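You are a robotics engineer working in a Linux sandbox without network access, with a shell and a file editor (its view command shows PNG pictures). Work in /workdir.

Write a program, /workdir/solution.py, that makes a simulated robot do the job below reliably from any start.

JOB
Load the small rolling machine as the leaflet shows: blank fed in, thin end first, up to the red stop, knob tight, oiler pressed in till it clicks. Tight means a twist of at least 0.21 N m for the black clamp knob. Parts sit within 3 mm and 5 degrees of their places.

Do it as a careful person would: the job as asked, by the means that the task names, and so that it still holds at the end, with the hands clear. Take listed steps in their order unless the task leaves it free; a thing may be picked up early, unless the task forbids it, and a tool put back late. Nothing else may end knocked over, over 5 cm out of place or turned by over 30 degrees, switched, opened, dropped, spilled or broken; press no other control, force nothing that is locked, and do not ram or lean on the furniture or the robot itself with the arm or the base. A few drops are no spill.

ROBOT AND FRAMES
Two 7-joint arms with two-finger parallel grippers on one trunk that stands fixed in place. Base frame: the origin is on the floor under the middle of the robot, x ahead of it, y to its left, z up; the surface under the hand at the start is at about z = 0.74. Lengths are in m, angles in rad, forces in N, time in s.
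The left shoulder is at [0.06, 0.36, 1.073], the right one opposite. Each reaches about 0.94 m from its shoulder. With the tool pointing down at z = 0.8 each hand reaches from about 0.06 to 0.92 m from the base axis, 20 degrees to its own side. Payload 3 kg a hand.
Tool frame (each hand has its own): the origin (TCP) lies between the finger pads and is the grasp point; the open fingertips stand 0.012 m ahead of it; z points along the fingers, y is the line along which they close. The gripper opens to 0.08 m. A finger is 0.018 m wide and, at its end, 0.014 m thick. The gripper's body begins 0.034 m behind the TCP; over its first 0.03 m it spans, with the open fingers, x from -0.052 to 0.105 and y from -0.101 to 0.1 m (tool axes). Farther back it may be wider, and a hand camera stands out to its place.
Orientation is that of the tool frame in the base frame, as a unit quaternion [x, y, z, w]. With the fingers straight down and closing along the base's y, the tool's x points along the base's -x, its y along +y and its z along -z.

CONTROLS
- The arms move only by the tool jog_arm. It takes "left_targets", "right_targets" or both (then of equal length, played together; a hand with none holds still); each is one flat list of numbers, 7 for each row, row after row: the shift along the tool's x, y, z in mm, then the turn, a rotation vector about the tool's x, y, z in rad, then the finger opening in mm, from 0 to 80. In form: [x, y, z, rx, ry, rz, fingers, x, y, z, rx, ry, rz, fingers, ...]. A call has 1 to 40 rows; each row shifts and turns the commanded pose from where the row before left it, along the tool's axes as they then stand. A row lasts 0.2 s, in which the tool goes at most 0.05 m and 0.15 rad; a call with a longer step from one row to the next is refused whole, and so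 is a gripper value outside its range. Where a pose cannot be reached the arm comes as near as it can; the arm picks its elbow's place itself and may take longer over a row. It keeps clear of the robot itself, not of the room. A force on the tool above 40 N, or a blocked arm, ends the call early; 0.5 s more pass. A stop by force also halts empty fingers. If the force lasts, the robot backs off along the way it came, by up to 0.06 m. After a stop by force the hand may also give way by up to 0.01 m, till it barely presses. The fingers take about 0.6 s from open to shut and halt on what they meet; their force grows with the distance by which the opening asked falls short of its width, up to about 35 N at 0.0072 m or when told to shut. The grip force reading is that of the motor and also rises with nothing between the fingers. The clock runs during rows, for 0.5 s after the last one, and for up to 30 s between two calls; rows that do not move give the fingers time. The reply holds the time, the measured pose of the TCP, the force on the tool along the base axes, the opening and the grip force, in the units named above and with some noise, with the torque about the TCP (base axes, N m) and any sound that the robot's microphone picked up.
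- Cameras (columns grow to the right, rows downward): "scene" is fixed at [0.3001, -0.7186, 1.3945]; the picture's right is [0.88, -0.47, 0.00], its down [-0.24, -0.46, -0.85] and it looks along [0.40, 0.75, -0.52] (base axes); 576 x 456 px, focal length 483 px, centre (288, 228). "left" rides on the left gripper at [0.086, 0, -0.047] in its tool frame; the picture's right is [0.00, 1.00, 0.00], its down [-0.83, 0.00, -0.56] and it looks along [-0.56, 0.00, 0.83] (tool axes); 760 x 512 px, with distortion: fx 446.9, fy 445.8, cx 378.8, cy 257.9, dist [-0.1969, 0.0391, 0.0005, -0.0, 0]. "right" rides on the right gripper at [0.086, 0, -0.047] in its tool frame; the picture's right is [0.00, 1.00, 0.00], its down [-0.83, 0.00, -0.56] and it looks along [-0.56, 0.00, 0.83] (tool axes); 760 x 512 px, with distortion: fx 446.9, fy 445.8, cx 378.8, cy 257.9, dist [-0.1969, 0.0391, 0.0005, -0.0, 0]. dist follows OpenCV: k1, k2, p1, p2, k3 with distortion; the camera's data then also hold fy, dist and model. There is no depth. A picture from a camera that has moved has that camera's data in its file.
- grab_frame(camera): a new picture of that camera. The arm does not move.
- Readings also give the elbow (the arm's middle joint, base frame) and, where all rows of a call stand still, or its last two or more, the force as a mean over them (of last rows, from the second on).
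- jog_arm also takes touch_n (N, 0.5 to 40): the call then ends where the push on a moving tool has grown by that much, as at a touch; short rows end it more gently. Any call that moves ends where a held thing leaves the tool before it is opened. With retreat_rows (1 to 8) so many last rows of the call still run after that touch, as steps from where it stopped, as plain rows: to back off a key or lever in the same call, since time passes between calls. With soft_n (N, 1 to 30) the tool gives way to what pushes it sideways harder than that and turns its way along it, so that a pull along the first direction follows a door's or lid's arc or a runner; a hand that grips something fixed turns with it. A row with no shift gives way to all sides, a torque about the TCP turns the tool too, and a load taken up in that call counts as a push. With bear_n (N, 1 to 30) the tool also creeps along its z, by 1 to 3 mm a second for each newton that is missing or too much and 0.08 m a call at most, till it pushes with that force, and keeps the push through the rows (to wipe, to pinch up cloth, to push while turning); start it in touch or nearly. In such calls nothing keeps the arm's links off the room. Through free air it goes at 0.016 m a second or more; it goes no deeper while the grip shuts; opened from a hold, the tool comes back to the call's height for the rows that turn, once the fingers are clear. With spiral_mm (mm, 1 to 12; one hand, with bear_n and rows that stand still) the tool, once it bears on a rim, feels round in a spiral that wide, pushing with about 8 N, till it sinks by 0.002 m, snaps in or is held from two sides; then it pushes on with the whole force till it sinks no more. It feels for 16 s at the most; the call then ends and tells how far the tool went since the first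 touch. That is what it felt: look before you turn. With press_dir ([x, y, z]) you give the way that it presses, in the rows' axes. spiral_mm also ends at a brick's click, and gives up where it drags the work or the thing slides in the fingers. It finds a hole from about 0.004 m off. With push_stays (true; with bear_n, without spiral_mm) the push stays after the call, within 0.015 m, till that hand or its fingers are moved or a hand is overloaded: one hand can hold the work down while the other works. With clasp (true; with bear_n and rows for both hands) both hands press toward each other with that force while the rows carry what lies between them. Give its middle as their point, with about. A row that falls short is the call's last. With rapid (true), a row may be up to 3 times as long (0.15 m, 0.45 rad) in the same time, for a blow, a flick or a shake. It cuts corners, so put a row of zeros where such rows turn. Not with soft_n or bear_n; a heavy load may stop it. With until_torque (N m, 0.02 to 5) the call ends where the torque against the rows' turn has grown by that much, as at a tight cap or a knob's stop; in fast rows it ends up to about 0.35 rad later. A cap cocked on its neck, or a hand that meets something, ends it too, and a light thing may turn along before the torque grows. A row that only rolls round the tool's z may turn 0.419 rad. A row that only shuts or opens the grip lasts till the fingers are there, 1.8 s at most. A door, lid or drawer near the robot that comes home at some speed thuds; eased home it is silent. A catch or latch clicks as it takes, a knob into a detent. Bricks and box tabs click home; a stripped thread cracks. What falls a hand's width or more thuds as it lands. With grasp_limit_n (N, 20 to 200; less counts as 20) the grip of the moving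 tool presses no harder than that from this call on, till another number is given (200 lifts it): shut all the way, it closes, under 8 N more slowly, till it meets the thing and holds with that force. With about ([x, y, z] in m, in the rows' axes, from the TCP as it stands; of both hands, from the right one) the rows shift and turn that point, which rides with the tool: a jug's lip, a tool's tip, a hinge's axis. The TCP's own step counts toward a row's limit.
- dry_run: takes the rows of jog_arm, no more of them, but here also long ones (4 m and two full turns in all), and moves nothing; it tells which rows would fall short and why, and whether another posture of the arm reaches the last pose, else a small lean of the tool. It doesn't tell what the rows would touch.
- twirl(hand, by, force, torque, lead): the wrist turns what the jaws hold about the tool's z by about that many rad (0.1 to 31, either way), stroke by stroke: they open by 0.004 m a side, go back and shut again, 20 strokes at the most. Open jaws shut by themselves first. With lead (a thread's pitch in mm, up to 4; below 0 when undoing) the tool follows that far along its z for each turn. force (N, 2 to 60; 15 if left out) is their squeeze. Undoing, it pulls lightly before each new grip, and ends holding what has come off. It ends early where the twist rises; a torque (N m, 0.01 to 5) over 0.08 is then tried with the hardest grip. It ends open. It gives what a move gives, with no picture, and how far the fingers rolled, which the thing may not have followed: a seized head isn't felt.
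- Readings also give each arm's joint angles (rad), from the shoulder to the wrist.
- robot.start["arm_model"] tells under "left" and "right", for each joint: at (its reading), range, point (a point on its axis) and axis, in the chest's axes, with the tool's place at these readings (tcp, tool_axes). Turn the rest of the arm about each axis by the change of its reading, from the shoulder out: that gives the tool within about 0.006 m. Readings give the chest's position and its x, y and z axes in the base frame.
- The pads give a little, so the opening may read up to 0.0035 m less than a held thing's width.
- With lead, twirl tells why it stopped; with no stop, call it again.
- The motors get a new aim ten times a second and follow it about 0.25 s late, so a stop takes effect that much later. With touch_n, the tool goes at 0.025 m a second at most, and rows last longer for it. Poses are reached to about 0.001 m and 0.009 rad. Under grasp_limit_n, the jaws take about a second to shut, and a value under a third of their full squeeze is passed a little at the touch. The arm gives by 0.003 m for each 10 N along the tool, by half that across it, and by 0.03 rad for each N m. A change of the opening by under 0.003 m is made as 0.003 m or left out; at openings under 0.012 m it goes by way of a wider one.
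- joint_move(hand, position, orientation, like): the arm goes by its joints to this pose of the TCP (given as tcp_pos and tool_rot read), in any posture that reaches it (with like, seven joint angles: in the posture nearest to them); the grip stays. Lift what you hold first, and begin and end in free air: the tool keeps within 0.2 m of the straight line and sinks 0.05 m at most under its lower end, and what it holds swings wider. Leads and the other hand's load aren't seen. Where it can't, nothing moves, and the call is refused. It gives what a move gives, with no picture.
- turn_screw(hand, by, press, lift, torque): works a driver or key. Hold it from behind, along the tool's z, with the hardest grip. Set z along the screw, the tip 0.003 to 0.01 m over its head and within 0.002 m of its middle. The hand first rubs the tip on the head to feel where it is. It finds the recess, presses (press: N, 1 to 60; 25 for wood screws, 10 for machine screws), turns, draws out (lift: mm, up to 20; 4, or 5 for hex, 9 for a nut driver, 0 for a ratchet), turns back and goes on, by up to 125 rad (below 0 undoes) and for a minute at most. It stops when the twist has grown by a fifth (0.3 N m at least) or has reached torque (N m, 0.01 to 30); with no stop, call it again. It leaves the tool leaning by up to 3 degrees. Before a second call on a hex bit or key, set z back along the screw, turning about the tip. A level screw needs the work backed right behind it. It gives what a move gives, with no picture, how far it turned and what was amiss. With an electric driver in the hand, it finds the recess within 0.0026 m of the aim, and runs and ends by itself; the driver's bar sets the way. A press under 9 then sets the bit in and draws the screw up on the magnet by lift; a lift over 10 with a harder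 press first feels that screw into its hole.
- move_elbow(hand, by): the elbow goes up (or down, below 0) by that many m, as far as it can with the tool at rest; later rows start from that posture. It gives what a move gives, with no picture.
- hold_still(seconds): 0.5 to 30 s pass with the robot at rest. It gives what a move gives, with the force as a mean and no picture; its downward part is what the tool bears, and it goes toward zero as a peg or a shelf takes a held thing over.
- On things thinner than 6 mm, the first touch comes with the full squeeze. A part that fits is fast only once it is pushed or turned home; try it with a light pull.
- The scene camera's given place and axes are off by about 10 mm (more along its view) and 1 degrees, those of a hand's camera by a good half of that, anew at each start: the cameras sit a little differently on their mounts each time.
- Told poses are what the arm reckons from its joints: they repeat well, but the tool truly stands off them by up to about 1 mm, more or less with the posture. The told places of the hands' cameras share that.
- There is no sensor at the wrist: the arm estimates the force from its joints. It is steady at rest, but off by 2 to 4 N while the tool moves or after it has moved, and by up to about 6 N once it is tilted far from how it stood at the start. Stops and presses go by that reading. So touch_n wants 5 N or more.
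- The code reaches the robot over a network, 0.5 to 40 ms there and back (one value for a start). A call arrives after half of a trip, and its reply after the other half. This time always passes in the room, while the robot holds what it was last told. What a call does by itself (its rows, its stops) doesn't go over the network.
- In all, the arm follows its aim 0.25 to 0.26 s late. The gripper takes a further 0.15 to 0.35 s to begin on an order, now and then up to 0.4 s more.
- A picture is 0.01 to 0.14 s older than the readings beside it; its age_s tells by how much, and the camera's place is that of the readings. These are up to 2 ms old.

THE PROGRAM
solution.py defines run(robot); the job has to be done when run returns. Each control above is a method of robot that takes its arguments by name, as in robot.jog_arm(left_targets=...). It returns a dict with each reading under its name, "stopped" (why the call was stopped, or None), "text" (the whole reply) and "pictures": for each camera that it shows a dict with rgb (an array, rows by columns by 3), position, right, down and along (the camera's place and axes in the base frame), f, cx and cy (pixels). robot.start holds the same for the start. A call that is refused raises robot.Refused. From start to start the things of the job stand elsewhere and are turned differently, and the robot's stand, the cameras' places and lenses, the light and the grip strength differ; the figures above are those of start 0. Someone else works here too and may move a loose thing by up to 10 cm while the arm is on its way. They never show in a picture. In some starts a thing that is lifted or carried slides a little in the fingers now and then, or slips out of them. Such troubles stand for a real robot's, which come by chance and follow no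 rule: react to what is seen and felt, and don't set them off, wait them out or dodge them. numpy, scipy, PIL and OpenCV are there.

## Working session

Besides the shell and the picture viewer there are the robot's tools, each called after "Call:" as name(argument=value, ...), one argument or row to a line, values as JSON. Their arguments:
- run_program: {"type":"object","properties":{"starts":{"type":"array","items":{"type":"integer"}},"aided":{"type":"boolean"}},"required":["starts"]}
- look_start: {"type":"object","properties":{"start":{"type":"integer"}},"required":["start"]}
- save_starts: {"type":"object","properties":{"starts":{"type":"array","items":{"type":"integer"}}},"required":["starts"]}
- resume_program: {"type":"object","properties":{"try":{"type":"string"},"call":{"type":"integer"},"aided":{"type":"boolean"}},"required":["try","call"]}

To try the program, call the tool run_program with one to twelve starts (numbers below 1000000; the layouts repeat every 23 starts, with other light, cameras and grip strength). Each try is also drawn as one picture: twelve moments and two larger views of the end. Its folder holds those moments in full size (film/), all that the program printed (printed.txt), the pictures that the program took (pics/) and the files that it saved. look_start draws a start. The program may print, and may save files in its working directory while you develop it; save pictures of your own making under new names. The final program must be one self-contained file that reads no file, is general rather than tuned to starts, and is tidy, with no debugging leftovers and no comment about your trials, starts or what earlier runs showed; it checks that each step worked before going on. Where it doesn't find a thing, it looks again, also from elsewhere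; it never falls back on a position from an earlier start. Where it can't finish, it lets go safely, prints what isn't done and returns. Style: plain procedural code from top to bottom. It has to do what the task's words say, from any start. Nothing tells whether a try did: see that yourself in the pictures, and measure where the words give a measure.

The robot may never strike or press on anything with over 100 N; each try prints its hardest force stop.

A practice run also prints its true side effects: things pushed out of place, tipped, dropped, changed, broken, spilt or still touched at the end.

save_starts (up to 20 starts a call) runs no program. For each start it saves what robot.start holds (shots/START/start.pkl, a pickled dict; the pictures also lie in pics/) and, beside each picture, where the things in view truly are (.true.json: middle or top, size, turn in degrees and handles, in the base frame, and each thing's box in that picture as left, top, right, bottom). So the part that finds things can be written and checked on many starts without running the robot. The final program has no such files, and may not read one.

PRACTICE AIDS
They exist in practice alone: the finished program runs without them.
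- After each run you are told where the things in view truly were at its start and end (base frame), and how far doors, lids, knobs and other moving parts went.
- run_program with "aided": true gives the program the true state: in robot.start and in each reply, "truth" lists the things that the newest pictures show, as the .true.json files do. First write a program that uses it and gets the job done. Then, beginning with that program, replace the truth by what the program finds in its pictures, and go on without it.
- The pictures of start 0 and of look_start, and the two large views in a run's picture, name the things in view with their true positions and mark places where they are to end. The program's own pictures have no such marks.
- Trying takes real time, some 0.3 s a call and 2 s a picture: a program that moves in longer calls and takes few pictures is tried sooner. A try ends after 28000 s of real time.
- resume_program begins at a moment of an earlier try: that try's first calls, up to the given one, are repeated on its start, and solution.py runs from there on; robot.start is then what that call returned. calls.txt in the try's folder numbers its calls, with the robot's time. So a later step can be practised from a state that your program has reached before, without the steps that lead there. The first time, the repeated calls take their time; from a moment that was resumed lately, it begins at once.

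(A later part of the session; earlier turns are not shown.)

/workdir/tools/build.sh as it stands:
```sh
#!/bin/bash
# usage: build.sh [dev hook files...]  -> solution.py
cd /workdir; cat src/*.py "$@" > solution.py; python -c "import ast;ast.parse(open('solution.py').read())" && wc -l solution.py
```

```bash
cd /workdir && tools/build.sh dev/hook_log.py && cat src/10_geom.py src/20_models.py
```

```text
2552 solution.py
from itertools import cycle, product

import cv2
import numpy as np
from scipy import ndimage
from scipy.spatial import ConvexHull
from scipy.spatial.transform import Rotation

# ---------------------------------------------------------------- poses (4 x 4, lengths in mm)

EX, EY, EZ = np.eye(3)


def unit(v):
    return np.asarray(v, float) / np.linalg.norm(v)


def frame(place=(0, 0, 0), axes=np.eye(3)):
    pose = np.eye(4)
    pose[:3, :3], pose[:3, 3] = axes, place
    return pose


def shift(x, y, z):
    return frame((x, y, z))


def rot(vector):
    return cv2.Rodrigues(np.asarray(vector, float).copy())[0]


def rotvec(axes):
    return Rotation.from_matrix(axes[:3, :3]).as_rotvec()


def turn(axis, degrees):
    return frame(axes=rot(unit(axis) * np.radians(degrees)))


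def inv(pose):
    return frame(-pose[:3, :3].T @ pose[:3, 3], pose[:3, :3].T)


def carry(pose, points):
    return np.asarray(points, float) @ pose[:3, :3].T + pose[:3, 3]


def nudged(pose, step):
    """The pose after a shift and a turn (six numbers) in its own axes."""
    return pose @ frame(step[:3], rot(step[3:]))


def raised(pose, by):
    return shift(0, 0, by) @ pose


def spun(pose, centre, angles):
    """The pose turned by each of these angles about the vertical through the centre."""
    return np.array([frame(centre) @ turn(EZ, angle) @ frame(-centre) @ pose for angle in angles])


def angle_between(a, b):
    return np.degrees(np.arccos(np.clip(unit(a) @ unit(b), -1, 1)))


def upright(pose, own_axis, direction):
    """The pose turned about its origin, by the least angle, till its own axis has that direction."""
    now = pose[:3, :3] @ own_axis
    axis = np.cross(now, direction)
    if np.linalg.norm(axis) < 1e-9:
        return pose.copy()
    return frame(pose[:3, 3], turn(axis, angle_between(now, direction))[:3, :3] @ pose[:3, :3])


# ---------------------------------------------------------------- shapes made of convex solids

def solid(corners, fitted=True):
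    """A convex solid. The edges of a fitted one are looked for in the pictures."""
    corners = np.asarray(corners, float)
    hull = ConvexHull(corners)
    edges = []
    for i, triangle in enumerate(hull.simplices):
        for k, j in enumerate(hull.neighbors[i]):
            a, b = hull.equations[i, :3], hull.equations[j, :3]
            if fitted and j > i and a @ b < 0.99999:
                edges.append((*corners[np.delete(triangle, k)], a, b))
    first = np.unique(hull.equations.round(4) + 0.0, axis=0, return_index=True)[1]
    return {"corners": corners, "planes": hull.equations[first], "edges": edges,
            "triangles": corners[hull.simplices], "middle": corners.mean(0), "clear": False, "dull": False,
            "radius": np.linalg.norm(corners - corners.mean(0), axis=1).max() + 2}


def dull(part):
    """A solid whose faces look alike, so that only its outline shows."""
    return {**part, "dull": True}


def block(x0, x1, y0, y1, z0, z1, fitted=True):
    return solid([(x, y, z) for x in (x0, x1) for y in (y0, y1) for z in (z0, z1)], fitted)


def prism(outline, y0, y1, fitted=True):
    """An outline in x and z, drawn out along y."""
    return solid([(x, y, z) for x, z in outline for y in (y0, y1)], fitted)


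def ring(centre, axis, radius, count=24):
    u = unit(np.cross(axis, EX if abs(axis[0]) < 0.9 else EY))
    angles = np.arange(count) * 2 * np.pi / count
    return centre + radius * (np.outer(np.cos(angles), u) + np.outer(np.sin(angles), np.cross(axis, u)))


def lathe(origin, axis, profile, fitted=True, count=24):
    """A turned solid; the profile lists (distance along the axis, radius)."""
    return solid(np.vstack([ring(np.add(origin, axis * s), axis, r, count) for s, r in profile]), fitted)


def vee(x, half, notch, apex, y0, y1, z0, z1, fitted=True):
    """The two halves of a block with a V notch along y."""
    return [prism([(x, z0), (x + s * half, z0), (x + s * half, z1), (x + s * notch, z1), (x, apex)], y0, y1, fitted)
            for s in (-1, 1)]


def mark(points, normal):
    """A closed line on a face: the rim of a pocket, a hole or a screw head."""
    points = np.asarray(points, float)
    return [(a, b, normal, normal) for a, b in zip(points, np.roll(points, -1, 0))]


def pocket(x, y, z, dx, dy):
    return mark([(x + a * dx / 2, y + b * dy / 2, z) for a, b in ((-1, -1), (1, -1), (1, 1), (-1, 1))], EZ)


def hole(centre, axis, radius):
    return mark(ring(np.array(centre, float), axis, radius, 16), axis)


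def depth_in(model, points):
    """How deep each point lies in the model's solids; below 0 outside them."""
    over = points @ model["planes"][:, :3].T + model["planes"][:, 3]
    return -np.maximum.reduceat(over, model["firsts"], axis=1).min(1)


def make_model(solids, marks=(), spacing=2.0):
    """Gathers solids into one rigid thing, with points spread along its edges and over its faces."""
    model = {"solids": solids, "planes": np.vstack([s["planes"] for s in solids]),
             "firsts": np.cumsum([0] + [len(s["planes"]) for s in solids[:-1]]),
             "corners": np.vstack([s["corners"] for s in solids]), "slack": 0.4}
    low, high = model["corners"].min(0), model["corners"].max(0)
    model["middle"], model["radius"] = (low + high) / 2, np.linalg.norm(high - low) / 2
    rows = [np.zeros((0, 13))]
    for source, edges in enumerate([s["edges"] for s in solids] + list(marks)):
        for a, b, n1, n2 in edges:
            count = max(1, round(np.linalg.norm(b - a) / spacing))
            at = a + np.outer((np.arange(count) + 0.5) / count, b - a)
            rows.append(np.hstack([at, np.tile([*unit(b - a), *n1, *n2, source], (count, 1))]))
    rows = np.vstack(rows)
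    at, n1, n2 = rows[:, :3], rows[:, 6:9], rows[:, 9:12]
    cosine = (n1 * n2).sum(1, keepdims=True)
    bend = np.maximum(np.sqrt(np.maximum(1 - cosine ** 2, 0)), 1e-6)
    keep = depth_in(model, at) < 0.2
    for a, b in ((n1, n2), (n2, n1)):
        beyond = at + 0.4 * (b - a * cosine) / bend
        flush = (depth_in(model, beyond - 0.05 * a) > 0) & (depth_in(model, beyond + 0.05 * a) < 0)
        keep &= ~flush | (bend[:, 0] < 0.01)
    rows = rows[keep]
    outline_only = np.isin(rows[:, 12], [i for i, part in enumerate(solids) if part["dull"]])
    model.update(at=rows[:, :3], way=rows[:, 3:6], n1=rows[:, 6:9], n2=rows[:, 9:12], source=rows[:, 12],
                 sharp=((cosine[:, 0] < 0.85) | (bend[:, 0] < 0.01))[keep] & ~outline_only)
    return model


def skin(solids, spacing):
    """Points spread over the faces of some solids."""
    points = []
    for a, b, c in np.vstack([s["triangles"] for s in solids]):
        n = int(np.ceil(max(np.linalg.norm(b - a), np.linalg.norm(c - a), np.linalg.norm(c - b)) / spacing * 1.5))
        u, v = np.nonzero(np.add.outer(np.arange(n + 1), np.arange(n + 1)) <= n)
        points.append(a + np.outer(u / n, b - a) + np.outer(v / n, c - a))
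    points = np.vstack(points)
    return points[np.unique(np.round(points / spacing), axis=0, return_index=True)[1]]


def hidden_by(model, pose, points, eye):
    """Which points the model hides from the eye."""
    back = inv(pose)
    points, eye = carry(back, points), carry(back, eye)
    rays = points - eye
    length = np.linalg.norm(rays, axis=1)
    hidden = np.zeros(len(points), bool)
    for part in model["solids"]:
        to_middle = part["middle"] - eye
        along = rays @ to_middle / length
        near = np.nonzero((to_middle @ to_middle - along ** 2 < part["radius"] ** 2) & ~hidden
                          & (along - part["radius"] < length))[0]
        if len(near) and not part["clear"]:
            rate = rays[near] @ part["planes"][:, :3].T
            rate[np.abs(rate) < 1e-9] = 1e-9
            meet = -(part["planes"][:, :3] @ eye + part["planes"][:, 3] + model["slack"]) / rate
            enter = np.where(rate < 0, meet, 0).max(1)
            hidden[near] = np.maximum(enter, 0) < np.where(rate > 0, meet, 1).min(1).clip(max=1)
    return hidden


# ---------------------------------------------------------------- the things of the job
# The machine's frame lies on the bench top; its y is the way in which the blank is fed.

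AXIS_Z, FLOOR_Z = 70.0, 16.0          # heights of the feed axis and of all pockets' floors
RAIL_Z, PLATE_Z = 22.0, 28.0
REST_YS = (-102.0, -198.0)
STUD = np.array([23.0, -258.0, 92.0])
SOCKET = np.array([0.0, -7.0, 109.4])
STOP_Y, GUARD_Y, HOLDER_Y, PUSHER_X = 88.0, 44.0, -20.0, 11.0

MACHINE = make_model([
    block(-35, 48, -301, -22, 0, FLOOR_Z, False),
    block(-33.5, 47.1, -300.1, -23, FLOOR_Z, RAIL_Z, False),
    block(-98, 98, -22, 210, 0, FLOOR_Z, False),
    block(-96, 96, -23.8, 115.8, FLOOR_Z, PLATE_Z),
    block(-90, 90, 118, 208, FLOOR_Z, 118, False),
    dull(block(-93.7, 93.2, 115, 209.3, 117.6, 122.6)),
    block(-26, 26, HOLDER_Y, 6.1, PLATE_Z, 100.2),
    lathe(SOCKET, EZ, [(-9.2, 8), (0, 8)]),
    lathe(STUD, EZ, [(-76, 3.9), (0, 3.9)]),
    *[lathe((x, 0, AXIS_Z), EY, profile, False, 12) for x in (-42, 42)
      for profile in ([(25, 37), (65, 37)], [(65, 10), (110, 10)], [(109, 19), (118, 19)], [(17, 16), (25, 16)])],
    dull(block(-122, -78, -370.3, -70, 0.4, 4)),
    *vee(-100, 17, 13, 16, -143, -127, 4, 29, False), *vee(-100, 17, 13, 16, -313, -297, 4, 29, False),
    dull(block(-181.1, -128.9, 16.2, 128.1, 0.4, 4)),
    lathe((-155, 38, 0), EZ, [(4, 10.6), (15.5, 10.6)]),
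    *vee(-155, 22, 18, 8, 100, 123, 4, 26, False),
], [
    mark([(-33.5, -24, RAIL_Z), (-33.5, -300.1, RAIL_Z), (47.1, -300.1, RAIL_Z), (47.1, -24, RAIL_Z)], EZ)[:3],
    *[pocket(0, y, RAIL_Z, 40.8, 24.8) for y in REST_YS], pocket(PUSHER_X, STUD[1], RAIL_Z, 50.8, 36.8),
    pocket(0, STOP_Y, PLATE_Z, 20.8, 20.8), *[pocket(x, GUARD_Y, PLATE_Z, 5.9, 57.4) for x in (-86.5, 86.5)],
    hole(SOCKET, EZ, 4.4), hole((0, HOLDER_Y, AXIS_Z), -EY, 14.5),
    *[hole((x, y, PLATE_Z + 0.3), EZ, 4.5) for x in (-84, 84) for y in (-10, 102)],
], 3.0)


# Each part's z is its axis or its upright; standing parts have their origin under the foot.
def turned(*profiles):
    return [lathe((0, 0, 0), EZ, profile) for profile in profiles]


def footed(outline, half, chamfer):
    """A prism along y whose foot is chamfered; the outline lists (x, z), and x = 0 is a cut through the part."""
    foot = [(x - np.sign(x) * chamfer, side * (half - chamfer), 0) for x, z in outline if z == 0 for side in (-1, 1)]
    return solid(foot + [(x, side * half, max(z, chamfer)) for x, z in outline for side in (-1, 1)])


def lobes(profile):
    """A grip with six lobes, as three pairs; the profile lists (height, mean radius)."""
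    angles = np.array([-38, -30, -15, -7.5, 0, 7.5, 15, 30, 38])
    bulge = np.where(np.abs(angles) > 30, 0.85, 1 + 0.077 * np.cos(np.radians(6 * angles)))
    return [solid([turn(EZ, a + pair + side)[:3, 0] * radius * b + EZ * z
                   for z, radius in profile for a, b in zip(angles, bulge) for side in (0, 180)]) for pair in (0, 60, 120)]


MODELS = {
    "rest": make_model([footed([(0, 0), (s * 20, 0), (s * 20, 57), (s * 13.3, 57), (0, 43.9)], 11.95, 1.3) for s in (-1, 1)]),
    "stop": make_model([footed([(-9.8, 0), (9.8, 0), (9.8, 88), (-9.8, 88)], 9.8, 2)]
                       + turned([(88, 9), (92, 13), (109.9, 13), (112, 11.1)])),
    "bush": make_model(turned([(-12, 16.9), (0, 16.9)], [(0, 13), (24.7, 13), (26.2, 11.5)]), [hole((0, 0, -12), -EZ, 11.5)]),
    "blank": make_model(turned([(-150, 6), (-149, 7.05), (-100, 7.05)], *[[(z, 7.05), (z + 45, 7.05)] for z in range(-100, 80, 45)],
                               [(80, 7.05), (126.1, 7.05), (130, 4.4)], [(130, 4.4), (149.1, 4.4), (150, 3.5)])),
    "pusher": make_model([footed([(-25.1, 0), (25.1, 0), (25.1, 68), (-25.1, 68)], 18.05, 1.3),
                          lathe((-11, 0, 54), EY, [(18, 7), (31.1, 7), (34.8, 5.1)])], [hole((12, 0, 68), EZ, 4.8)]),
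    "knob": make_model(turned([(0, 8.9), (10, 8.9)]) + lobes([(10, 15.85), (20.8, 15.85), (24, 13.1)])),
    "oiler": make_model(turned([(0, 2.9), (0.8, 3.7), (9.1, 3.7)], [(9.1, 8), (14.2, 8)], [(14.2, 8), (17.1, 12), (20.2, 12)],
                               [(20.2, 11.85), (40.3, 11.85)], [(40.3, 12), (43.4, 12), (46, 4)])),
    "guard": make_model([dull(block(-89.4, 89.4, s * 24.2, s * 27.9, 102, 103.75)) for s in (-1, 1)]
                        + turned([(102, 6.9), (109, 6.9)], [(109, 6.9), (111.8, 11.9), (123.9, 11.9), (126, 10.1)])
                        + [{**dull(pane), "clear": True} for pane in (block(-89.2, -84.25, -27.45, 27.45, 0, 101.7),
                                                                      block(84.25, 89.2, -27.45, 27.45, 0, 101.7),
                                                                      block(-89, 89, -27.4, 27.4, 97.5, 101.7, False))]),
}

# On the bench the blank's flanks mirror the wood, and only this core stands out, by its tint.
BLANK_CORE = make_model(turned([(-150, 6.2), (127, 6.2), (130, 3.9)], [(130, 3.9), (150, 3.9)]))

# Each part's colour, with the solids that have it, and into how many like sectors it falls about its z.
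PAINT = {"rest": ("green", [0, 1]), "stop": ("red", [0, 1]), "bush": ("gold", [0, 1]), "blank": ("grey", range(7)),
         "pusher": ("blue", [0]), "knob": ("black", [1, 2, 3]), "oiler": ("gold", [0, 1, 2, 3, 4]), "guard": ("gold", [0, 1, 3])}
SECTORS = {"rest": 2, "stop": 4, "bush": 36, "blank": 36, "pusher": 1, "knob": 6, "oiler": 36, "guard": 2}

# The ways in which each part can lie, as turns from its upright; the first is how it is laid out.
STANCES = {"rest": [(EX, 0), (EX, 90), (EY, 90), (EX, 180)], "stop": [(EX, 0), (EX, 88), (EX, 180)],
           "bush": [(EX, 99), (EX, 0), (EX, 180)], "blank": [(EX, 90)],
           "pusher": [(EX, 0), (EX, 90), (EY, 90), (EY, -90), (EX, 180), (EX, -65)],
           "knob": [(EX, 0), (EX, 180), (EX, 52), (EX, 90)], "oiler": [(EX, 90), (EX, 180)], "guard": [(EX, 0), (EX, 90)]}

# The ways in which it may be put down: those that are steady, and some from which it tips into a steady one.
PUT_DOWN = {**STANCES, "pusher": STANCES["pusher"][:5], "oiler": STANCES["oiler"][:1],
            "bush": STANCES["bush"] + [(EX, 82)], "knob": STANCES["knob"] + [(EX, 102)]}

# Where each part belongs, in the machine's frame and in the leaflet's order.
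PLACES = {"front rest": shift(0, REST_YS[0], FLOOR_Z), "rear rest": shift(0, REST_YS[1], FLOOR_Z),
          "stop": shift(0, STOP_Y, FLOOR_Z), "bush": shift(0, HOLDER_Y, AXIS_Z) @ turn(EX, -90),
          "blank": shift(0, STOP_Y - 160, AXIS_Z) @ turn(EX, -90), "pusher": shift(PUSHER_X, STUD[1], FLOOR_Z),
          "knob": shift(*STUD[:2], FLOOR_Z + 68), "oiler": shift(*(SOCKET - 9 * EZ)), "guard": shift(0, GUARD_Y, FLOOR_Z)}

LEAFLET = make_model([prism([(0, 0), (0, 3), (189, 265), (193, 265), (193, 0)], -210, 210)], spacing=5.0)

# The hand in the tool's frame, and one finger with its pad on the plane y = 0.
HAND = make_model([
    solid([(x * a, y * b, z) for a in (-1, 1) for b in (-1, 1)
           for x, y, z in ((17, 95, -34), (20, 101, -42), (21, 102, -100), (32, 32, -98), (16, 100, -126))], False),
    block(-52, -20, -17, 17, -83, -45, False),
    prism([(74, -56), (94, -44), (107, -66), (88, -80)], -14, 14, False),
    prism([(86, -58), (90, -70), (28, -100), (24, -88)], -6, 6, False),
    lathe((0, 0, 0), EZ, [(-150, 48), (-106, 48)], False, 12),
    block(-30, 30, -90, 90, -152, -106, False),
])
FINGER = make_model([
    block(-9, 9, 0, 14, -6, 12, False),
    solid([(x * a, y, z) for a in (-1, 1)
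           for x, y, z in ((9, 0, -6), (9, 14, 0), (10.5, 8, -22), (10.5, 26, -20), (10.5, 8, -34), (10.5, 26.5, -34))], False),
])
FINGER["slack"] = -1.5


# The sharp edges of each finger's black pad, on the side that the camera sees.
PAD_EDGES = [((8.65, 9.5, -4), (8.65, 9.5, 7)), ((-6, 7.8, -6.35), (6, 7.8, -6.35)),
             ((8.55, 3, 9.8), (8.55, 7, 9.8)), ((-8.8, 3, -5.6), (-8.8, 7, -5.6))]
PADS = [make_model([block(-1, 1, 4, 5, 0, 1, False)],
                   [[(*np.multiply(edge, (side, 1, 1)), *[unit((side, 0, -1))] * 2) for edge in PAD_EDGES]], 1.0)
        for side in (1, -1)]
```

```bash
cd /workdir && cat src/50_move.py src/40_room.py
```

```text
# ---------------------------------------------------------------- moving and looking

LINK = {}                             # the robot and its newest readings
JAWS = {"left": 80.0, "right": 80.0}  # the opening last asked of each hand
AIM = {}                              # the pose last asked of each hand
HEARD = []                            # what the microphone has picked up
OTHER = {"left": "right", "right": "left"}


class Trouble(Exception):
    """A step did not go as it should."""


class OutOfReach(Trouble):
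    """An arm came to one of its limits."""


def order(control, **arguments):
    try:
        LINK["reply"] = getattr(LINK["robot"], control)(**arguments)
    except LINK["robot"].Refused as refusal:
        raise Trouble(f"{control} was refused: {refusal}")
    HEARD.append(str(LINK["reply"].get("heard", "")))
    return LINK["reply"]


def reading(hand, name):
    return np.array(LINK["reply"][f"{hand}_{name}"], float)


def tool_pose(hand):
    return frame(reading(hand, "tcp_pos") * 1000, Rotation.from_quat(reading(hand, "tool_rot")).as_matrix())


def width(hand):
    return float(reading(hand, "grip_width")) * 1000


def follow(hand, poses, still=0, **options):
    """Leads the tool through the poses, and tells why it was stopped, if it was."""
    path = [AIM[hand]] + list(poses)
    steps = [inv(a) @ b for a, b in zip(path, poses)] + [np.eye(4)] * still
    rows = np.array([[*step[:3, 3], *rotvec(step), JAWS[hand]] for step in steps])
    AIM[hand] = path[-1]
    for first in range(0, len(rows), 40):
        reply = order("jog_arm", **{f"{hand}_targets": rows[first:first + 40].ravel().tolist()}, **options)
        if "row's line" in reply["text"]:
            on_line = [pose for a, b in zip(path, poses) for pose in [a] + line(a, b, 0.1, 0.002)]
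            AIM[hand] = min(on_line, key=lambda pose, now=tool_pose(hand): np.hypot(*miss(pose, now)))
        elif reply["stopped"] or "out of reach" in reply["text"]:
            AIM[hand] = tool_pose(hand)
        else:
            continue
        break
    if hand in HELD and (width(hand) < 4 or "left the tool" in reply["text"]):
        name = HELD.pop(hand)[0]
        LAST_SEEN[name] = tool_pose(hand)[:3, 3]
        raise Trouble(f"the {name} has slipped out of the fingers")
    return reply["stopped"]


def set_jaws(hand, opening):
    JAWS[hand] = float(np.clip(opening, 0, 80))
    follow(hand, [], still=2)


def miss(a, b):
    """How far two poses lie apart, in mm and in degrees."""
    return np.linalg.norm(a[:3, 3] - b[:3, 3]), np.degrees(np.linalg.norm(rotvec(inv(a) @ b)))


def move(hand, poses, still=0):
    """A move through free air, which has to arrive."""
    stopped = follow(hand, poses, still)
    distance, angle = miss(tool_pose(hand), poses[-1])
    if stopped:
        raise Trouble(f"the {hand} hand was stopped on its way: {stopped}")
    if distance > 12 or angle > 5:
        raise OutOfReach(f"the {hand} hand cannot get there")
    now, aim = tool_pose(hand), AIM[hand]     # the arm rounds its aim; a larger gap is an error in the note of it
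    gap, twist = now[:3, 3] - aim[:3, 3], rotvec(now @ inv(aim))
    AIM[hand] = frame(now[:3, 3] - gap.clip(-0.6, 0.6), rot(-twist.clip(-0.006, 0.006)) @ now[:3, :3])


def load_points(hand):
    """Points on the fingers and on what they hold, in the tool's frame."""
    points = finger_points(max(width(hand), JAWS[hand]))
    if hand in HELD:
        name, in_hand = HELD[hand]
        points = np.vstack([points, carry(in_hand, skin(model_of(name)["solids"], 8.0))])
    return points


def lift_needed(hand, tools, gap, margin, lowest=0.0):
    """By how much each tool pose must be raised to keep all that goes with it the margin above what is within the gap."""
    points = np.concatenate([body_points(hand, tools), carry_all(tools, load_points(hand))], 1)
    floor = height_at(widened(height_map(surroundings()), gap), points) + margin
    return (np.maximum(floor, SCENE["bench"] + lowest) - points[..., 2]).max(1)


def lift_to_travel(hand, tools):
    return lift_needed(hand, tools, 20, CARRY_GAP) if hand in HELD else lift_needed(hand, tools, 20, 15, TRAVEL_Z)


def route(hand, start, end):
    """The way from one pose to another, which rises and sinks once to clear all that lies between them."""
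    across = sweep(hand, start, end)
    for _ in range(3):
        heights = ndimage.maximum_filter1d(across[:, 2, 3] + lift_to_travel(hand, across), 7)
        if hand in HELD:
            heights[[0, -1]] = np.maximum(heights[[0, -1]], (start[2, 3], end[2, 3]))
        else:
            heights = np.maximum(heights.max(), across[:, 2, 3])
        across[:, 2, 3] = np.minimum(np.maximum.accumulate(heights), np.maximum.accumulate(heights[::-1])[::-1])
        too_far = (posture(hand, across)["stretch"] - UPPER_ARM - FOREARM + 3).clip(0)
        if too_far.max() < 1:
            break
        inward = (SHOULDER[hand] - across[:, :3, 3]) * (1, 1, 0)
        across[:, :3, 3] += inward * (too_far / np.linalg.norm(inward, axis=1))[:, None]
    stations = [start, *across[::3], end]
    return [pose for a, b in zip(stations, stations[1:]) for pose in line(a, b, 48, 0.145)]


def unwind(hand):
    """Brings an arm that has come to a joint's end back to an easy posture, high over the bench."""
    place = np.array([620, SHOULDER[hand][1], SCENE["bench"] + 300])
    follow(hand, route(hand, AIM[hand], frame(place, AIM[hand][:3, :3])))
    if np.linalg.norm(tool_pose(hand)[:3, 3] - place) < 100:
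        order("joint_move", hand=hand, position=(place / 1000).tolist(), orientation=[0.0, 1.0, 0.0, 0.0],
              like=[float(angle) for angle in LINK["robot"].start[f"{hand}_joint angles"]])
        AIM[hand] = tool_pose(hand)


def turned_over(hand):
    """Whether the shoulder has swung round, which leaves the elbow low and the joints there near their ends."""
    return (np.abs(reading(hand, "joint angles")[[0, 2]]) > (2.0, 1.4)).any()


def go(hand, target):
    try:
        move(hand, route(hand, AIM[hand], target), still=1)
        cramped = turned_over(hand)
    except OutOfReach:
        cramped = True
    if cramped:
        log("   UNWIND", reading(hand, "joint angles"))
        unwind(hand)
        move(hand, route(hand, AIM[hand], target), still=1)


def park(hand):
    parking = shift(SHOULDER[hand][0] + 330, SHOULDER[hand][1] * 1.3, SCENE["bench"] + 330) @ DOWN
    if miss(tool_pose(hand), parking)[0] > 30:
        go(hand, parking)


def travel(hand, target):
    park(OTHER[hand])
    go(hand, target)


def snap(hand):
    picture = LINK["robot"].grab_frame(camera=hand)["pictures"][hand]
    return make_view(hand, picture, tool_pose(hand), width(hand))


CAMERA_IN_TOOL = shift(86, 0, -47) @ turn(EY, -34.2) @ turn(EZ, 90)


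def viewpoints(target, azimuths, elevations, distance):
    """Tool poses whose camera looks at the target along each of these azimuths, down by each of these elevations."""
    return np.array([frame(target) @ turn(EZ, a) @ turn(EY, 90 + e) @ turn(EZ, 90) @ shift(0, 0, -distance)
                     @ inv(CAMERA_IN_TOOL) for a, e in zip(azimuths, elevations)])


def look_at(hand, target, azimuth, elevation, distance):
    """A picture of the target, from as near to the wished side as the arm gets."""
    sideways, up = (g.ravel() for g in np.meshgrid(np.arange(-90, 91, 10), np.arange(-30, 21, 5)))
    tools = viewpoints(target, azimuth + sideways, elevation + up, distance)
    cost = strain(hand, tools) + (sideways / 25) ** 2 + (up / 10) ** 2
    cost[lift_to_travel(hand, tools) > 0] = np.inf
    if np.isinf(cost.min()):
        return []
    JAWS[hand] = 80.0
    travel(hand, tools[cost.argmin()])
    return [snap(hand)]


# For each hand: the point of the machine's frame to look at, the azimuth, the elevation and the distance.
SURVEY = {"right": [((-60, -330, 0), -60, 62, 400), ((-80, -320, 0), 0, 66, 400), ((-40, -220, 0), 75, 55, 390),
                    ((-10, -140, 20), 35, 78, 330), ((0, -100, 40), 5, 42, 300)],
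          "left": [((-60, 180, 0), 55, 62, 400), ((-90, 170, 0), 0, 66, 400), ((-60, 110, 0), -75, 58, 400),
                   ((-20, -30, 20), -35, 78, 330), ((0, -60, 40), -5, 42, 300)]}
SWINGS = cycle([(0, 0), (25, 50), (-25, -50), (12, -25), (-12, 25)])


def survey():
    """Pictures of the whole bench; each survey is swung and shifted against the one before."""
    swing, aside = next(SWINGS)
    return [view for hand, looks in SURVEY.items() for point, azimuth, *rest in looks
            for view in look_at(hand, carry(SCENE["machine"], point + aside * EY), azimuth + swing, *rest)]


def connect(robot):
    """Takes in the robot's stand; gives the pictures of the start."""
    LINK.update(robot=robot, reply=robot.start)
    chest = frame(np.array(robot.start["chest position"]) * 1000, np.array(robot.start["chest axes"], float).T)
    for hand in JAWS:
        AIM[hand] = tool_pose(hand)
        SHOULDER[hand] = carry(chest, np.array(robot.start["arm_model"][hand]["point"][1]) * 1000)
    return [make_view(hand, robot.start["pictures"][hand], tool_pose(hand), width(hand)) for hand in JAWS]

# ---------------------------------------------------------------- what is known of the room

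SCENE = {"bench": 740.0, "top": None, "machine": None, "leaflet": None, "ground": None}
PARTS = {}                            # the pose of each loose part, by its name
LAST_SEEN = {}                        # for a part that has gone missing, where it last was
DONE = []                             # the parts that are fitted
HELD = {}                             # for a hand that holds a part: its name and its pose in the tool's frame
OUTLINES = {}                         # for such a hand: the part's edges as its camera has traced them
MAP_CORNER, MAP_SIZE = np.array([400.0, -800.0]), (800, 1500)
GAPS = np.array([1, 2, 3, 5, 8, 12, 20])
TRAVEL_Z = 140.0                      # an empty hand travels this high, above any loose part
CARRY_GAP = 20.0                      # a load goes only this far above what is under it, so that it cannot fall far


def kind(name):
    return name.split()[-1]


def model_of(name):
    return MODELS[kind(name)]


def loose_parts():
    return [name for name in PARTS if name not in DONE]


def surroundings(*left_out):
    """The things that may hide something or stand in the way, each as its model and its pose."""
    fixed = [(m, SCENE[key]) for m, key in ((MACHINE, "machine"), (LEAFLET, "leaflet")) if SCENE[key] is not None]
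    return fixed + [(model_of(name), pose) for name, pose in PARTS.items() if name not in left_out]


def height_map(things):
    """For each mm of the bench, how high these things stand on it."""
    heights = np.zeros(MAP_SIZE, np.float32)
    for model, pose in things:
        for part in model["solids"]:
            corners = carry(pose, part["corners"]) - (*MAP_CORNER, SCENE["bench"])
            low = np.floor(corners[:, :2].min(0)).astype(int).clip(0, MAP_SIZE)
            high = (np.ceil(corners[:, :2].max(0)).astype(int) + 1).clip(0, MAP_SIZE)
            x, y = np.ogrid[low[0]:high[0], low[1]:high[1]]
            top = np.full(high - low, np.inf)
            for a, b, c, d in ConvexHull(corners).equations:
                if c > 1e-3:
                    top = np.minimum(top, (0.3 * np.hypot(a, b) - d - a * x - b * y) / c)
            for a, b, d in ConvexHull(corners[:, :2]).equations:
                top[a * x + b * y + d > 0.3] = 0
            patch = heights[low[0]:high[0], low[1]:high[1]]
            patch[:] = np.maximum(patch, top)
    return heights


def widened(heights, gap):
    return cv2.dilate(heights, cv2.getStructuringElement(cv2.MORPH_ELLIPSE, (2 * gap + 1,) * 2))


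def obstacle_map(things):
    """The height map, widened by each of the gaps."""
    layers = [height_map(things)]
    for step in np.diff(np.r_[0, GAPS]):
        layers.append(widened(layers[-1], int(step)))
    return np.array(layers[1:])


def height_at(heights, points):
    row, column = ((points[..., k] + (0.5 - MAP_CORNER[k])).astype(np.int32).clip(0, MAP_SIZE[k] - 1) for k in (0, 1))
    return heights.reshape(*heights.shape[:-2], -1).take(row * MAP_SIZE[1] + column, -1) + np.float32(SCENE["bench"])


def carry_all(poses, points):
    return points @ poses[:, :3, :3].transpose(0, 2, 1) + poses[:, None, :3, 3]


def gap_of(obstacles, points, headroom):
    """For each set of points, the widest of the gaps that they keep; headroom is the share of it kept from above."""
    spare = (points[..., 2].astype(np.float32) - height_at(obstacles, points)).min(-1).T
    return np.where(spare >= np.maximum(GAPS * headroom, 0.8), GAPS, 0).max(-1)


# ---------------------------------------------------------------- what the arms can reach

SHOULDER = {}
ROLL_MIDDLE, ROLL_SWING = {"left": 45.0, "right": -45.0}, 164.0
UPPER_ARM, FOREARM, WRIST_OFFSET, WRIST_BACK = 326.6, 392.8, 88.0, 207.0
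DOWN = np.diag([-1.0, 1.0, -1.0, 1.0])
HAND_SKIN, FINGER_SKIN = skin(HAND["solids"], 9.0), skin(FINGER["solids"], 4.0)
HAND_SKIN = HAND_SKIN[depth_in(HAND, HAND_SKIN) < 1]
WRIST_SKIN = np.vstack([ring(-EZ * 66 * np.cos(a), EZ, 66 * np.sin(a), n) for a, n in ((0, 1), (0.5, 8), (1, 14), (1.5, 18))])


def posture(hand, tools):
    """For each tool pose: the reach to spare, the wrist's roll and its bend to spare, and its two joints."""
    z = tools[:, :3, 2]
    back = tools[:, :3, 3] - WRIST_BACK * z
    along = ((back - SHOULDER[hand]) * z).sum(1)
    across = back - SHOULDER[hand] - along[:, None] * z
    radius = np.linalg.norm(across, axis=1)
    out = across / radius[:, None]
    stretch = np.hypot(along, radius - WRIST_OFFSET)
    roll = np.degrees(np.arctan2((out * tools[:, :3, 1]).sum(1), -(out * tools[:, :3, 0]).sum(1)))
    corner = np.arccos(((FOREARM ** 2 + stretch ** 2 - UPPER_ARM ** 2) / (2 * FOREARM * stretch)).clip(-1, 1))
    return {"stretch": stretch, "reach": np.minimum(UPPER_ARM + FOREARM - stretch, stretch - 220),
            "roll": (roll - ROLL_MIDDLE[hand] + 180) % 360 - 180,
            "bend": np.degrees(np.arctan2(radius - WRIST_OFFSET, along) - corner) + 21,
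            "joints": np.stack([back, back - WRIST_OFFSET * out], 1)}


def strain(hand, tools, caution=1.0):
    """A cost for each tool pose that grows toward the arm's limits and is endless close to them."""
    arm = posture(hand, tools)
    spare = np.array([arm["reach"], ROLL_SWING - np.abs(arm["roll"]), arm["bend"]]) - caution * np.array([[4], [14], [4]])
    cost = (3 * np.exp(-spare.clip(0) / np.array([[14], [14], [8]]))).sum(0)
    return np.where((spare > 0).all(0), cost, np.inf)


def finger_points(opening):
    one = FINGER_SKIN + EY * opening / 2
    return np.vstack([one, one * (1, -1, 1)])


def body_points(hand, tools):
    wrist = posture(hand, tools)["joints"][:, :, None] + WRIST_SKIN
    return np.concatenate([carry_all(tools, HAND_SKIN), wrist.reshape(len(tools), 2 * len(WRIST_SKIN), 3)], 1)


def lean_and_yaw(tool):
    """A tool's turn, split into a turn about the vertical and then a lean."""
    level = upright(tool, EZ, -EZ)[:3, :3]
    return rotvec(tool[:3, :3] @ level.T), np.arctan2(-level[0, 1], level[1, 1])


def sweep(hand, start, end):
    """Poses, three to a row, along the straight way between two; the hand turns the way round that its wrist allows."""
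    (lean0, yaw0), (lean1, yaw1) = lean_and_yaw(start), lean_and_yaw(end)
    ways = []
    for swing in (yaw1 - yaw0 + np.pi) % (2 * np.pi) - np.pi + np.array([0, -2 * np.pi, 2 * np.pi]):
        count = 3 * int(1 + max(np.linalg.norm(end[:3, 3] - start[:3, 3]) / 41, np.hypot(swing, np.linalg.norm(lean1 - lean0)) / 0.125))
        ways.append(np.array([frame(start[:3, 3] * (1 - s) + end[:3, 3] * s,
                                    rot(lean0 * (1 - s) + lean1 * s) @ rot(EZ * (yaw0 + swing * s)) @ DOWN[:3, :3])
                              for s in np.linspace(0, 1, count + 1)]))
        if np.abs(np.diff(posture(hand, ways[-1])["roll"])).max() < 180:
            return ways[-1]
    return ways[0]


def line(start, end, stride=42.0, swing=0.13):
    """Poses in even steps from one pose to another, without the first."""
    way, spin = end[:3, 3] - start[:3, 3], rotvec(end[:3, :3] @ start[:3, :3].T)
    count = int(max(np.linalg.norm(way) / stride, np.linalg.norm(spin) / swing)) + 1
    return [frame(start[:3, 3] + way * s, rot(spin * s) @ start[:3, :3]) for s in np.arange(1, count + 1) / count]
```

Call:
run_program(
  starts=[101,102,103,104,105,106,107,108],
)

```text
start 101: the program ran to its end; ended at 1002 s after 548 calls; force stops 0; side effects: none; picture: runs/062_start101/film.png
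truly, at the start (base frame, m): green vee rest middle [0.61, 0.174, 0.769], turned -166.0 degrees; green vee rest middle [0.646, -0.156, 0.769], turned 15.0 degrees; red depth stop middle [0.666, 0.342, 0.796], turned -108.0 degrees; bronze guide bush middle [0.613, 0.314, 0.756], turned 120.0 degrees; short steel blank middle [0.735, -0.07, 0.766], turned -90.0 degrees; blue pusher block middle [0.634, -0.062, 0.774], turned 2.0 degrees; clear die guard middle [0.784, -0.366, 0.803], turned -31.0 degrees; black clamp knob middle [0.631, 0.017, 0.752], turned 46.0 degrees; brass drip oiler middle [0.682, 0.11, 0.752], turned 79.0 degrees
truly, at the end (base frame, m): green vee rest middle [0.835, 0.049, 0.785], turned -90.0 degrees; green vee rest middle [0.835, -0.047, 0.785], turned -90.0 degrees; red depth stop middle [0.835, 0.239, 0.812], turned 180.0 degrees; bronze guide bush middle [0.835, 0.137, 0.81], turned -90.0 degrees; short steel blank middle [0.835, 0.077, 0.81], turned -90.0 degrees; blue pusher block middle [0.846, -0.1, 0.79], turned -90.0 degrees; clear die guard middle [0.836, 0.195, 0.819], turned 90.0 degrees; black clamp knob middle [0.858, -0.108, 0.836], turned -27.0 degrees; brass drip oiler middle [0.835, 0.143, 0.864], turned -160.0 degrees
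rear rest: the rear rest has slipped out of the fingers
bush: the bush is no longer where it was
pusher: the pusher is no longer where it was
The machine is loaded.

start 102: the program ran to its end; ended at 933 s after 475 calls; force stops 0; side effects: none; picture: runs/062_start102/film.png
truly, at the start (base frame, m): green vee rest middle [0.556, 0.245, 0.769], turned 8.0 degrees; green vee rest middle [0.561, -0.155, 0.769], turned 173.0 degrees; red depth stop middle [0.637, 0.33, 0.796], turned -115.0 degrees; bronze guide bush middle [0.612, 0.074, 0.756], turned 80.0 degrees; short steel blank middle [0.685, -0.07, 0.766], turned -90.0 degrees; blue pusher block middle [0.625, -0.041, 0.774], turned 63.0 degrees; clear die guard middle [0.82, -0.189, 0.803], turned -103.0 degrees; black clamp knob middle [0.615, -0.207, 0.752], turned -88.0 degrees; brass drip oiler middle [0.729, -0.086, 0.752], turned 165.0 degrees
truly, at the end (base frame, m): green vee rest middle [0.785, 0.048, 0.785], turned 90.0 degrees; green vee rest middle [0.785, -0.048, 0.785], turned -90.0 degrees; red depth stop middle [0.785, 0.239, 0.812], turned 0.0 degrees; bronze guide bush middle [0.785, 0.137, 0.81], turned -90.0 degrees; short steel blank middle [0.785, 0.079, 0.81], turned -90.0 degrees; blue pusher block middle [0.796, -0.099, 0.79], turned -90.0 degrees; clear die guard middle [0.786, 0.194, 0.819], turned -90.0 degrees; black clamp knob middle [0.808, -0.108, 0.836], turned 27.0 degrees; brass drip oiler middle [0.785, 0.143, 0.864], turned -157.0 degrees
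The machine is loaded.

start 103: the program ran to its end; ended at 739 s after 390 calls; force stops 0; side effects: none; picture: runs/062_start103/film.png
truly, at the start (base frame, m): green vee rest middle [0.628, -0.113, 0.769], turned 19.0 degrees; green vee rest middle [0.543, 0.21, 0.769], turned -1.0 degrees; red depth stop middle [0.578, 0.285, 0.796], turned -120.0 degrees; bronze guide bush middle [0.655, 0.394, 0.756], turned -12.0 degrees; short steel blank middle [0.685, -0.12, 0.766], turned -90.0 degrees; blue pusher block middle [0.595, 0.011, 0.774], turned 2.0 degrees; clear die guard middle [0.842, -0.361, 0.803], turned -37.0 degrees; black clamp knob middle [0.598, -0.327, 0.752], turned -122.0 degrees; brass drip oiler middle [0.566, -0.13, 0.752], turned -30.0 degrees
truly, at the end (base frame, m): green vee rest middle [0.785, -0.002, 0.785], turned 90.0 degrees; green vee rest middle [0.785, -0.098, 0.785], turned -90.0 degrees; red depth stop middle [0.785, 0.189, 0.812], turned 0.0 degrees; bronze guide bush middle [0.785, 0.087, 0.81], turned -90.0 degrees; short steel blank middle [0.785, 0.029, 0.81], turned -90.0 degrees; blue pusher block middle [0.796, -0.15, 0.79], turned -90.0 degrees; clear die guard middle [0.784, 0.144, 0.819], turned 90.0 degrees; black clamp knob middle [0.808, -0.158, 0.836], turned -100.0 degrees; brass drip oiler middle [0.785, 0.093, 0.864], turned -129.0 degrees
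The machine is loaded.

start 104: the program ran to its end; ended at 890 s after 457 calls; force stops 0; side effects: none; picture: runs/062_start104/film.png
truly, at the start (base frame, m): green vee rest middle [0.564, 0.23, 0.769], turned 64.0 degrees; green vee rest middle [0.912, -0.121, 0.769], turned -132.0 degrees; red depth stop middle [0.633, 0.34, 0.796], turned -70.0 degrees; bronze guide bush middle [0.594, 0.069, 0.756], turned -21.0 degrees; short steel blank middle [0.685, -0.07, 0.766], turned -90.0 degrees; blue pusher block middle [0.586, -0.068, 0.774], turned 82.0 degrees; clear die guard middle [0.848, -0.295, 0.803], turned -12.0 degrees; black clamp knob middle [0.624, -0.001, 0.752], turned 74.0 degrees; brass drip oiler middle [0.575, 0.147, 0.752], turned -26.0 degrees
truly, at the end (base frame, m): green vee rest middle [0.785, 0.049, 0.785], turned 90.0 degrees; green vee rest middle [0.785, -0.047, 0.785], turned -90.0 degrees; red depth stop middle [0.785, 0.239, 0.812], turned 0.0 degrees; bronze guide bush middle [0.785, 0.137, 0.81], turned -90.0 degrees; short steel blank middle [0.785, 0.079, 0.81], turned -90.0 degrees; blue pusher block middle [0.796, -0.1, 0.79], turned -91.0 degrees; clear die guard middle [0.785, 0.195, 0.819], turned -90.0 degrees; black clamp knob middle [0.808, -0.108, 0.836], turned 129.0 degrees; brass drip oiler middle [0.785, 0.143, 0.864], turned -128.0 degrees
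rear rest: the guard has slipped out of the fingers
The machine is loaded.

start 105: the program ran to its end; ended at 859 s after 477 calls; force stops 0; side effects: none; picture: runs/062_start105/film.png
truly, at the start (base frame, m): green vee rest middle [0.648, -0.159, 0.769], turned 17.0 degrees; green vee rest middle [0.645, -0.072, 0.769], turned 101.0 degrees; red depth stop middle [0.792, 0.415, 0.796], turned -80.0 degrees; bronze guide bush middle [0.61, 0.117, 0.756], turned 18.0 degrees; short steel blank middle [0.735, -0.07, 0.766], turned -90.0 degrees; blue pusher block middle [0.664, -0.002, 0.774], turned -139.0 degrees; clear die guard middle [0.763, -0.34, 0.803], turned -128.0 degrees; black clamp knob middle [0.628, -0.228, 0.752], turned -113.0 degrees; brass drip oiler middle [0.72, 0.447, 0.752], turned -141.0 degrees
truly, at the end (base frame, m): green vee rest middle [0.835, -0.047, 0.785], turned 90.0 degrees; green vee rest middle [0.835, 0.049, 0.785], turned 90.0 degrees; red depth stop middle [0.835, 0.239, 0.812], turned -90.0 degrees; bronze guide bush middle [0.835, 0.137, 0.81], turned -90.0 degrees; short steel blank middle [0.835, 0.079, 0.81], turned -90.0 degrees; blue pusher block middle [0.846, -0.1, 0.79], turned -90.0 degrees; clear die guard middle [0.836, 0.195, 0.819], turned 90.0 degrees; black clamp knob middle [0.858, -0.108, 0.836], turned -55.0 degrees; brass drip oiler middle [0.835, 0.143, 0.864], turned -150.0 degrees
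blank: the blank lies otherwise than it seemed
The machine is loaded.

start 106: the program ran to its end; ended at 889 s after 451 calls; force stops 0; side effects: none; picture: runs/062_start106/film.png
truly, at the start (base frame, m): green vee rest middle [0.545, 0.212, 0.769], turned 5.0 degrees; green vee rest middle [0.6, -0.194, 0.769], turned -106.0 degrees; red depth stop middle [0.642, 0.217, 0.796], turned -84.0 degrees; bronze guide bush middle [0.73, -0.04, 0.755], turned -116.0 degrees; short steel blank middle [0.685, -0.17, 0.766], turned -90.0 degrees; blue pusher block middle [0.56, 0.11, 0.774], turned 50.0 degrees; clear die guard middle [0.824, -0.159, 0.803], turned 78.0 degrees; black clamp knob middle [0.822, -0.37, 0.752], turned 175.0 degrees; brass drip oiler middle [0.56, 0.007, 0.752], turned 65.0 degrees
truly, at the end (base frame, m): green vee rest middle [0.785, -0.147, 0.785], turned 90.0 degrees; green vee rest middle [0.785, -0.051, 0.785], turned -90.0 degrees; red depth stop middle [0.785, 0.138, 0.812], turned 0.0 degrees; bronze guide bush middle [0.785, 0.037, 0.81], turned -90.0 degrees; short steel blank middle [0.785, -0.023, 0.81], turned -90.0 degrees; blue pusher block middle [0.796, -0.2, 0.79], turned -90.0 degrees; clear die guard middle [0.784, 0.094, 0.819], turned 90.0 degrees; black clamp knob middle [0.808, -0.208, 0.836], turned -99.0 degrees; brass drip oiler middle [0.785, 0.043, 0.864], turned -160.0 degrees
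pusher: the pusher is no longer where it was
The machine is loaded.

start 107: the program ran to its end; ended at 756 s after 405 calls; force stops 0; side effects: none; picture: runs/062_start107/film.png
truly, at the start (base frame, m): green vee rest middle [0.546, 0.195, 0.769], turned 47.0 degrees; green vee rest middle [0.722, -0.188, 0.769], turned 173.0 degrees; red depth stop middle [0.641, 0.229, 0.796], turned -91.0 degrees; bronze guide bush middle [0.63, 0.157, 0.766], turned -90.0 degrees; short steel blank middle [0.635, -0.278, 0.747], turned -78.0 degrees; blue pusher block middle [0.557, -0.171, 0.774], turned -167.0 degrees; clear die guard middle [0.78, -0.347, 0.803], turned -25.0 degrees; black clamp knob middle [0.73, -0.026, 0.752], turned -80.0 degrees; brass drip oiler middle [0.6, 0.043, 0.752], turned -166.0 degrees; leaflet middle [0.98, -0.283, 0.873], turned -94.0 degrees
truly, at the end (base frame, m): green vee rest middle [0.785, -0.147, 0.785], turned 90.0 degrees; green vee rest middle [0.785, -0.051, 0.785], turned -90.0 degrees; red depth stop middle [0.785, 0.138, 0.812], turned 0.0 degrees; bronze guide bush middle [0.785, 0.037, 0.81], turned -90.0 degrees; short steel blank middle [0.785, -0.023, 0.81], turned -90.0 degrees; blue pusher block middle [0.796, -0.199, 0.79], turned -90.0 degrees; clear die guard middle [0.785, 0.095, 0.819], turned -90.0 degrees; black clamp knob middle [0.808, -0.208, 0.836], turned -2.0 degrees; brass drip oiler middle [0.785, 0.043, 0.864], turned -171.0 degrees
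The machine is loaded.

start 108: the program ran to its end; ended at 965 s after 502 calls; force stops 0; side effects: none; picture: runs/062_start108/film.png
truly, at the start (base frame, m): green vee rest middle [0.627, -0.033, 0.769], turned -135.0 degrees; green vee rest middle [0.773, -0.15, 0.769], turned -11.0 degrees; red depth stop middle [0.752, 0.256, 0.796], turned -84.0 degrees; bronze guide bush middle [0.591, 0.173, 0.756], turned -15.0 degrees; short steel blank middle [0.735, -0.22, 0.766], turned -90.0 degrees; blue pusher block middle [0.627, -0.116, 0.774], turned 19.0 degrees; clear die guard middle [0.674, -0.378, 0.803], turned -7.0 degrees; black clamp knob middle [0.63, -0.246, 0.752], turned 119.0 degrees; brass drip oiler middle [0.66, -0.031, 0.752], turned 47.0 degrees
truly, at the end (base frame, m): green vee rest middle [0.835, -0.101, 0.785], turned -90.0 degrees; green vee rest middle [0.835, -0.197, 0.785], turned -90.0 degrees; red depth stop middle [0.835, 0.089, 0.812], turned -90.0 degrees; bronze guide bush middle [0.835, -0.013, 0.81], turned -90.0 degrees; short steel blank middle [0.835, -0.072, 0.81], turned -90.0 degrees; blue pusher block middle [0.846, -0.25, 0.79], turned -90.0 degrees; clear die guard middle [0.835, 0.045, 0.819], turned -90.0 degrees; black clamp knob middle [0.858, -0.258, 0.836], turned -86.0 degrees; brass drip oiler middle [0.835, -0.007, 0.864], turned 39.0 degrees
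knob: the knob has slipped out of the fingers
knob: the knob has slipped out of the fingers
The machine is loaded.
```

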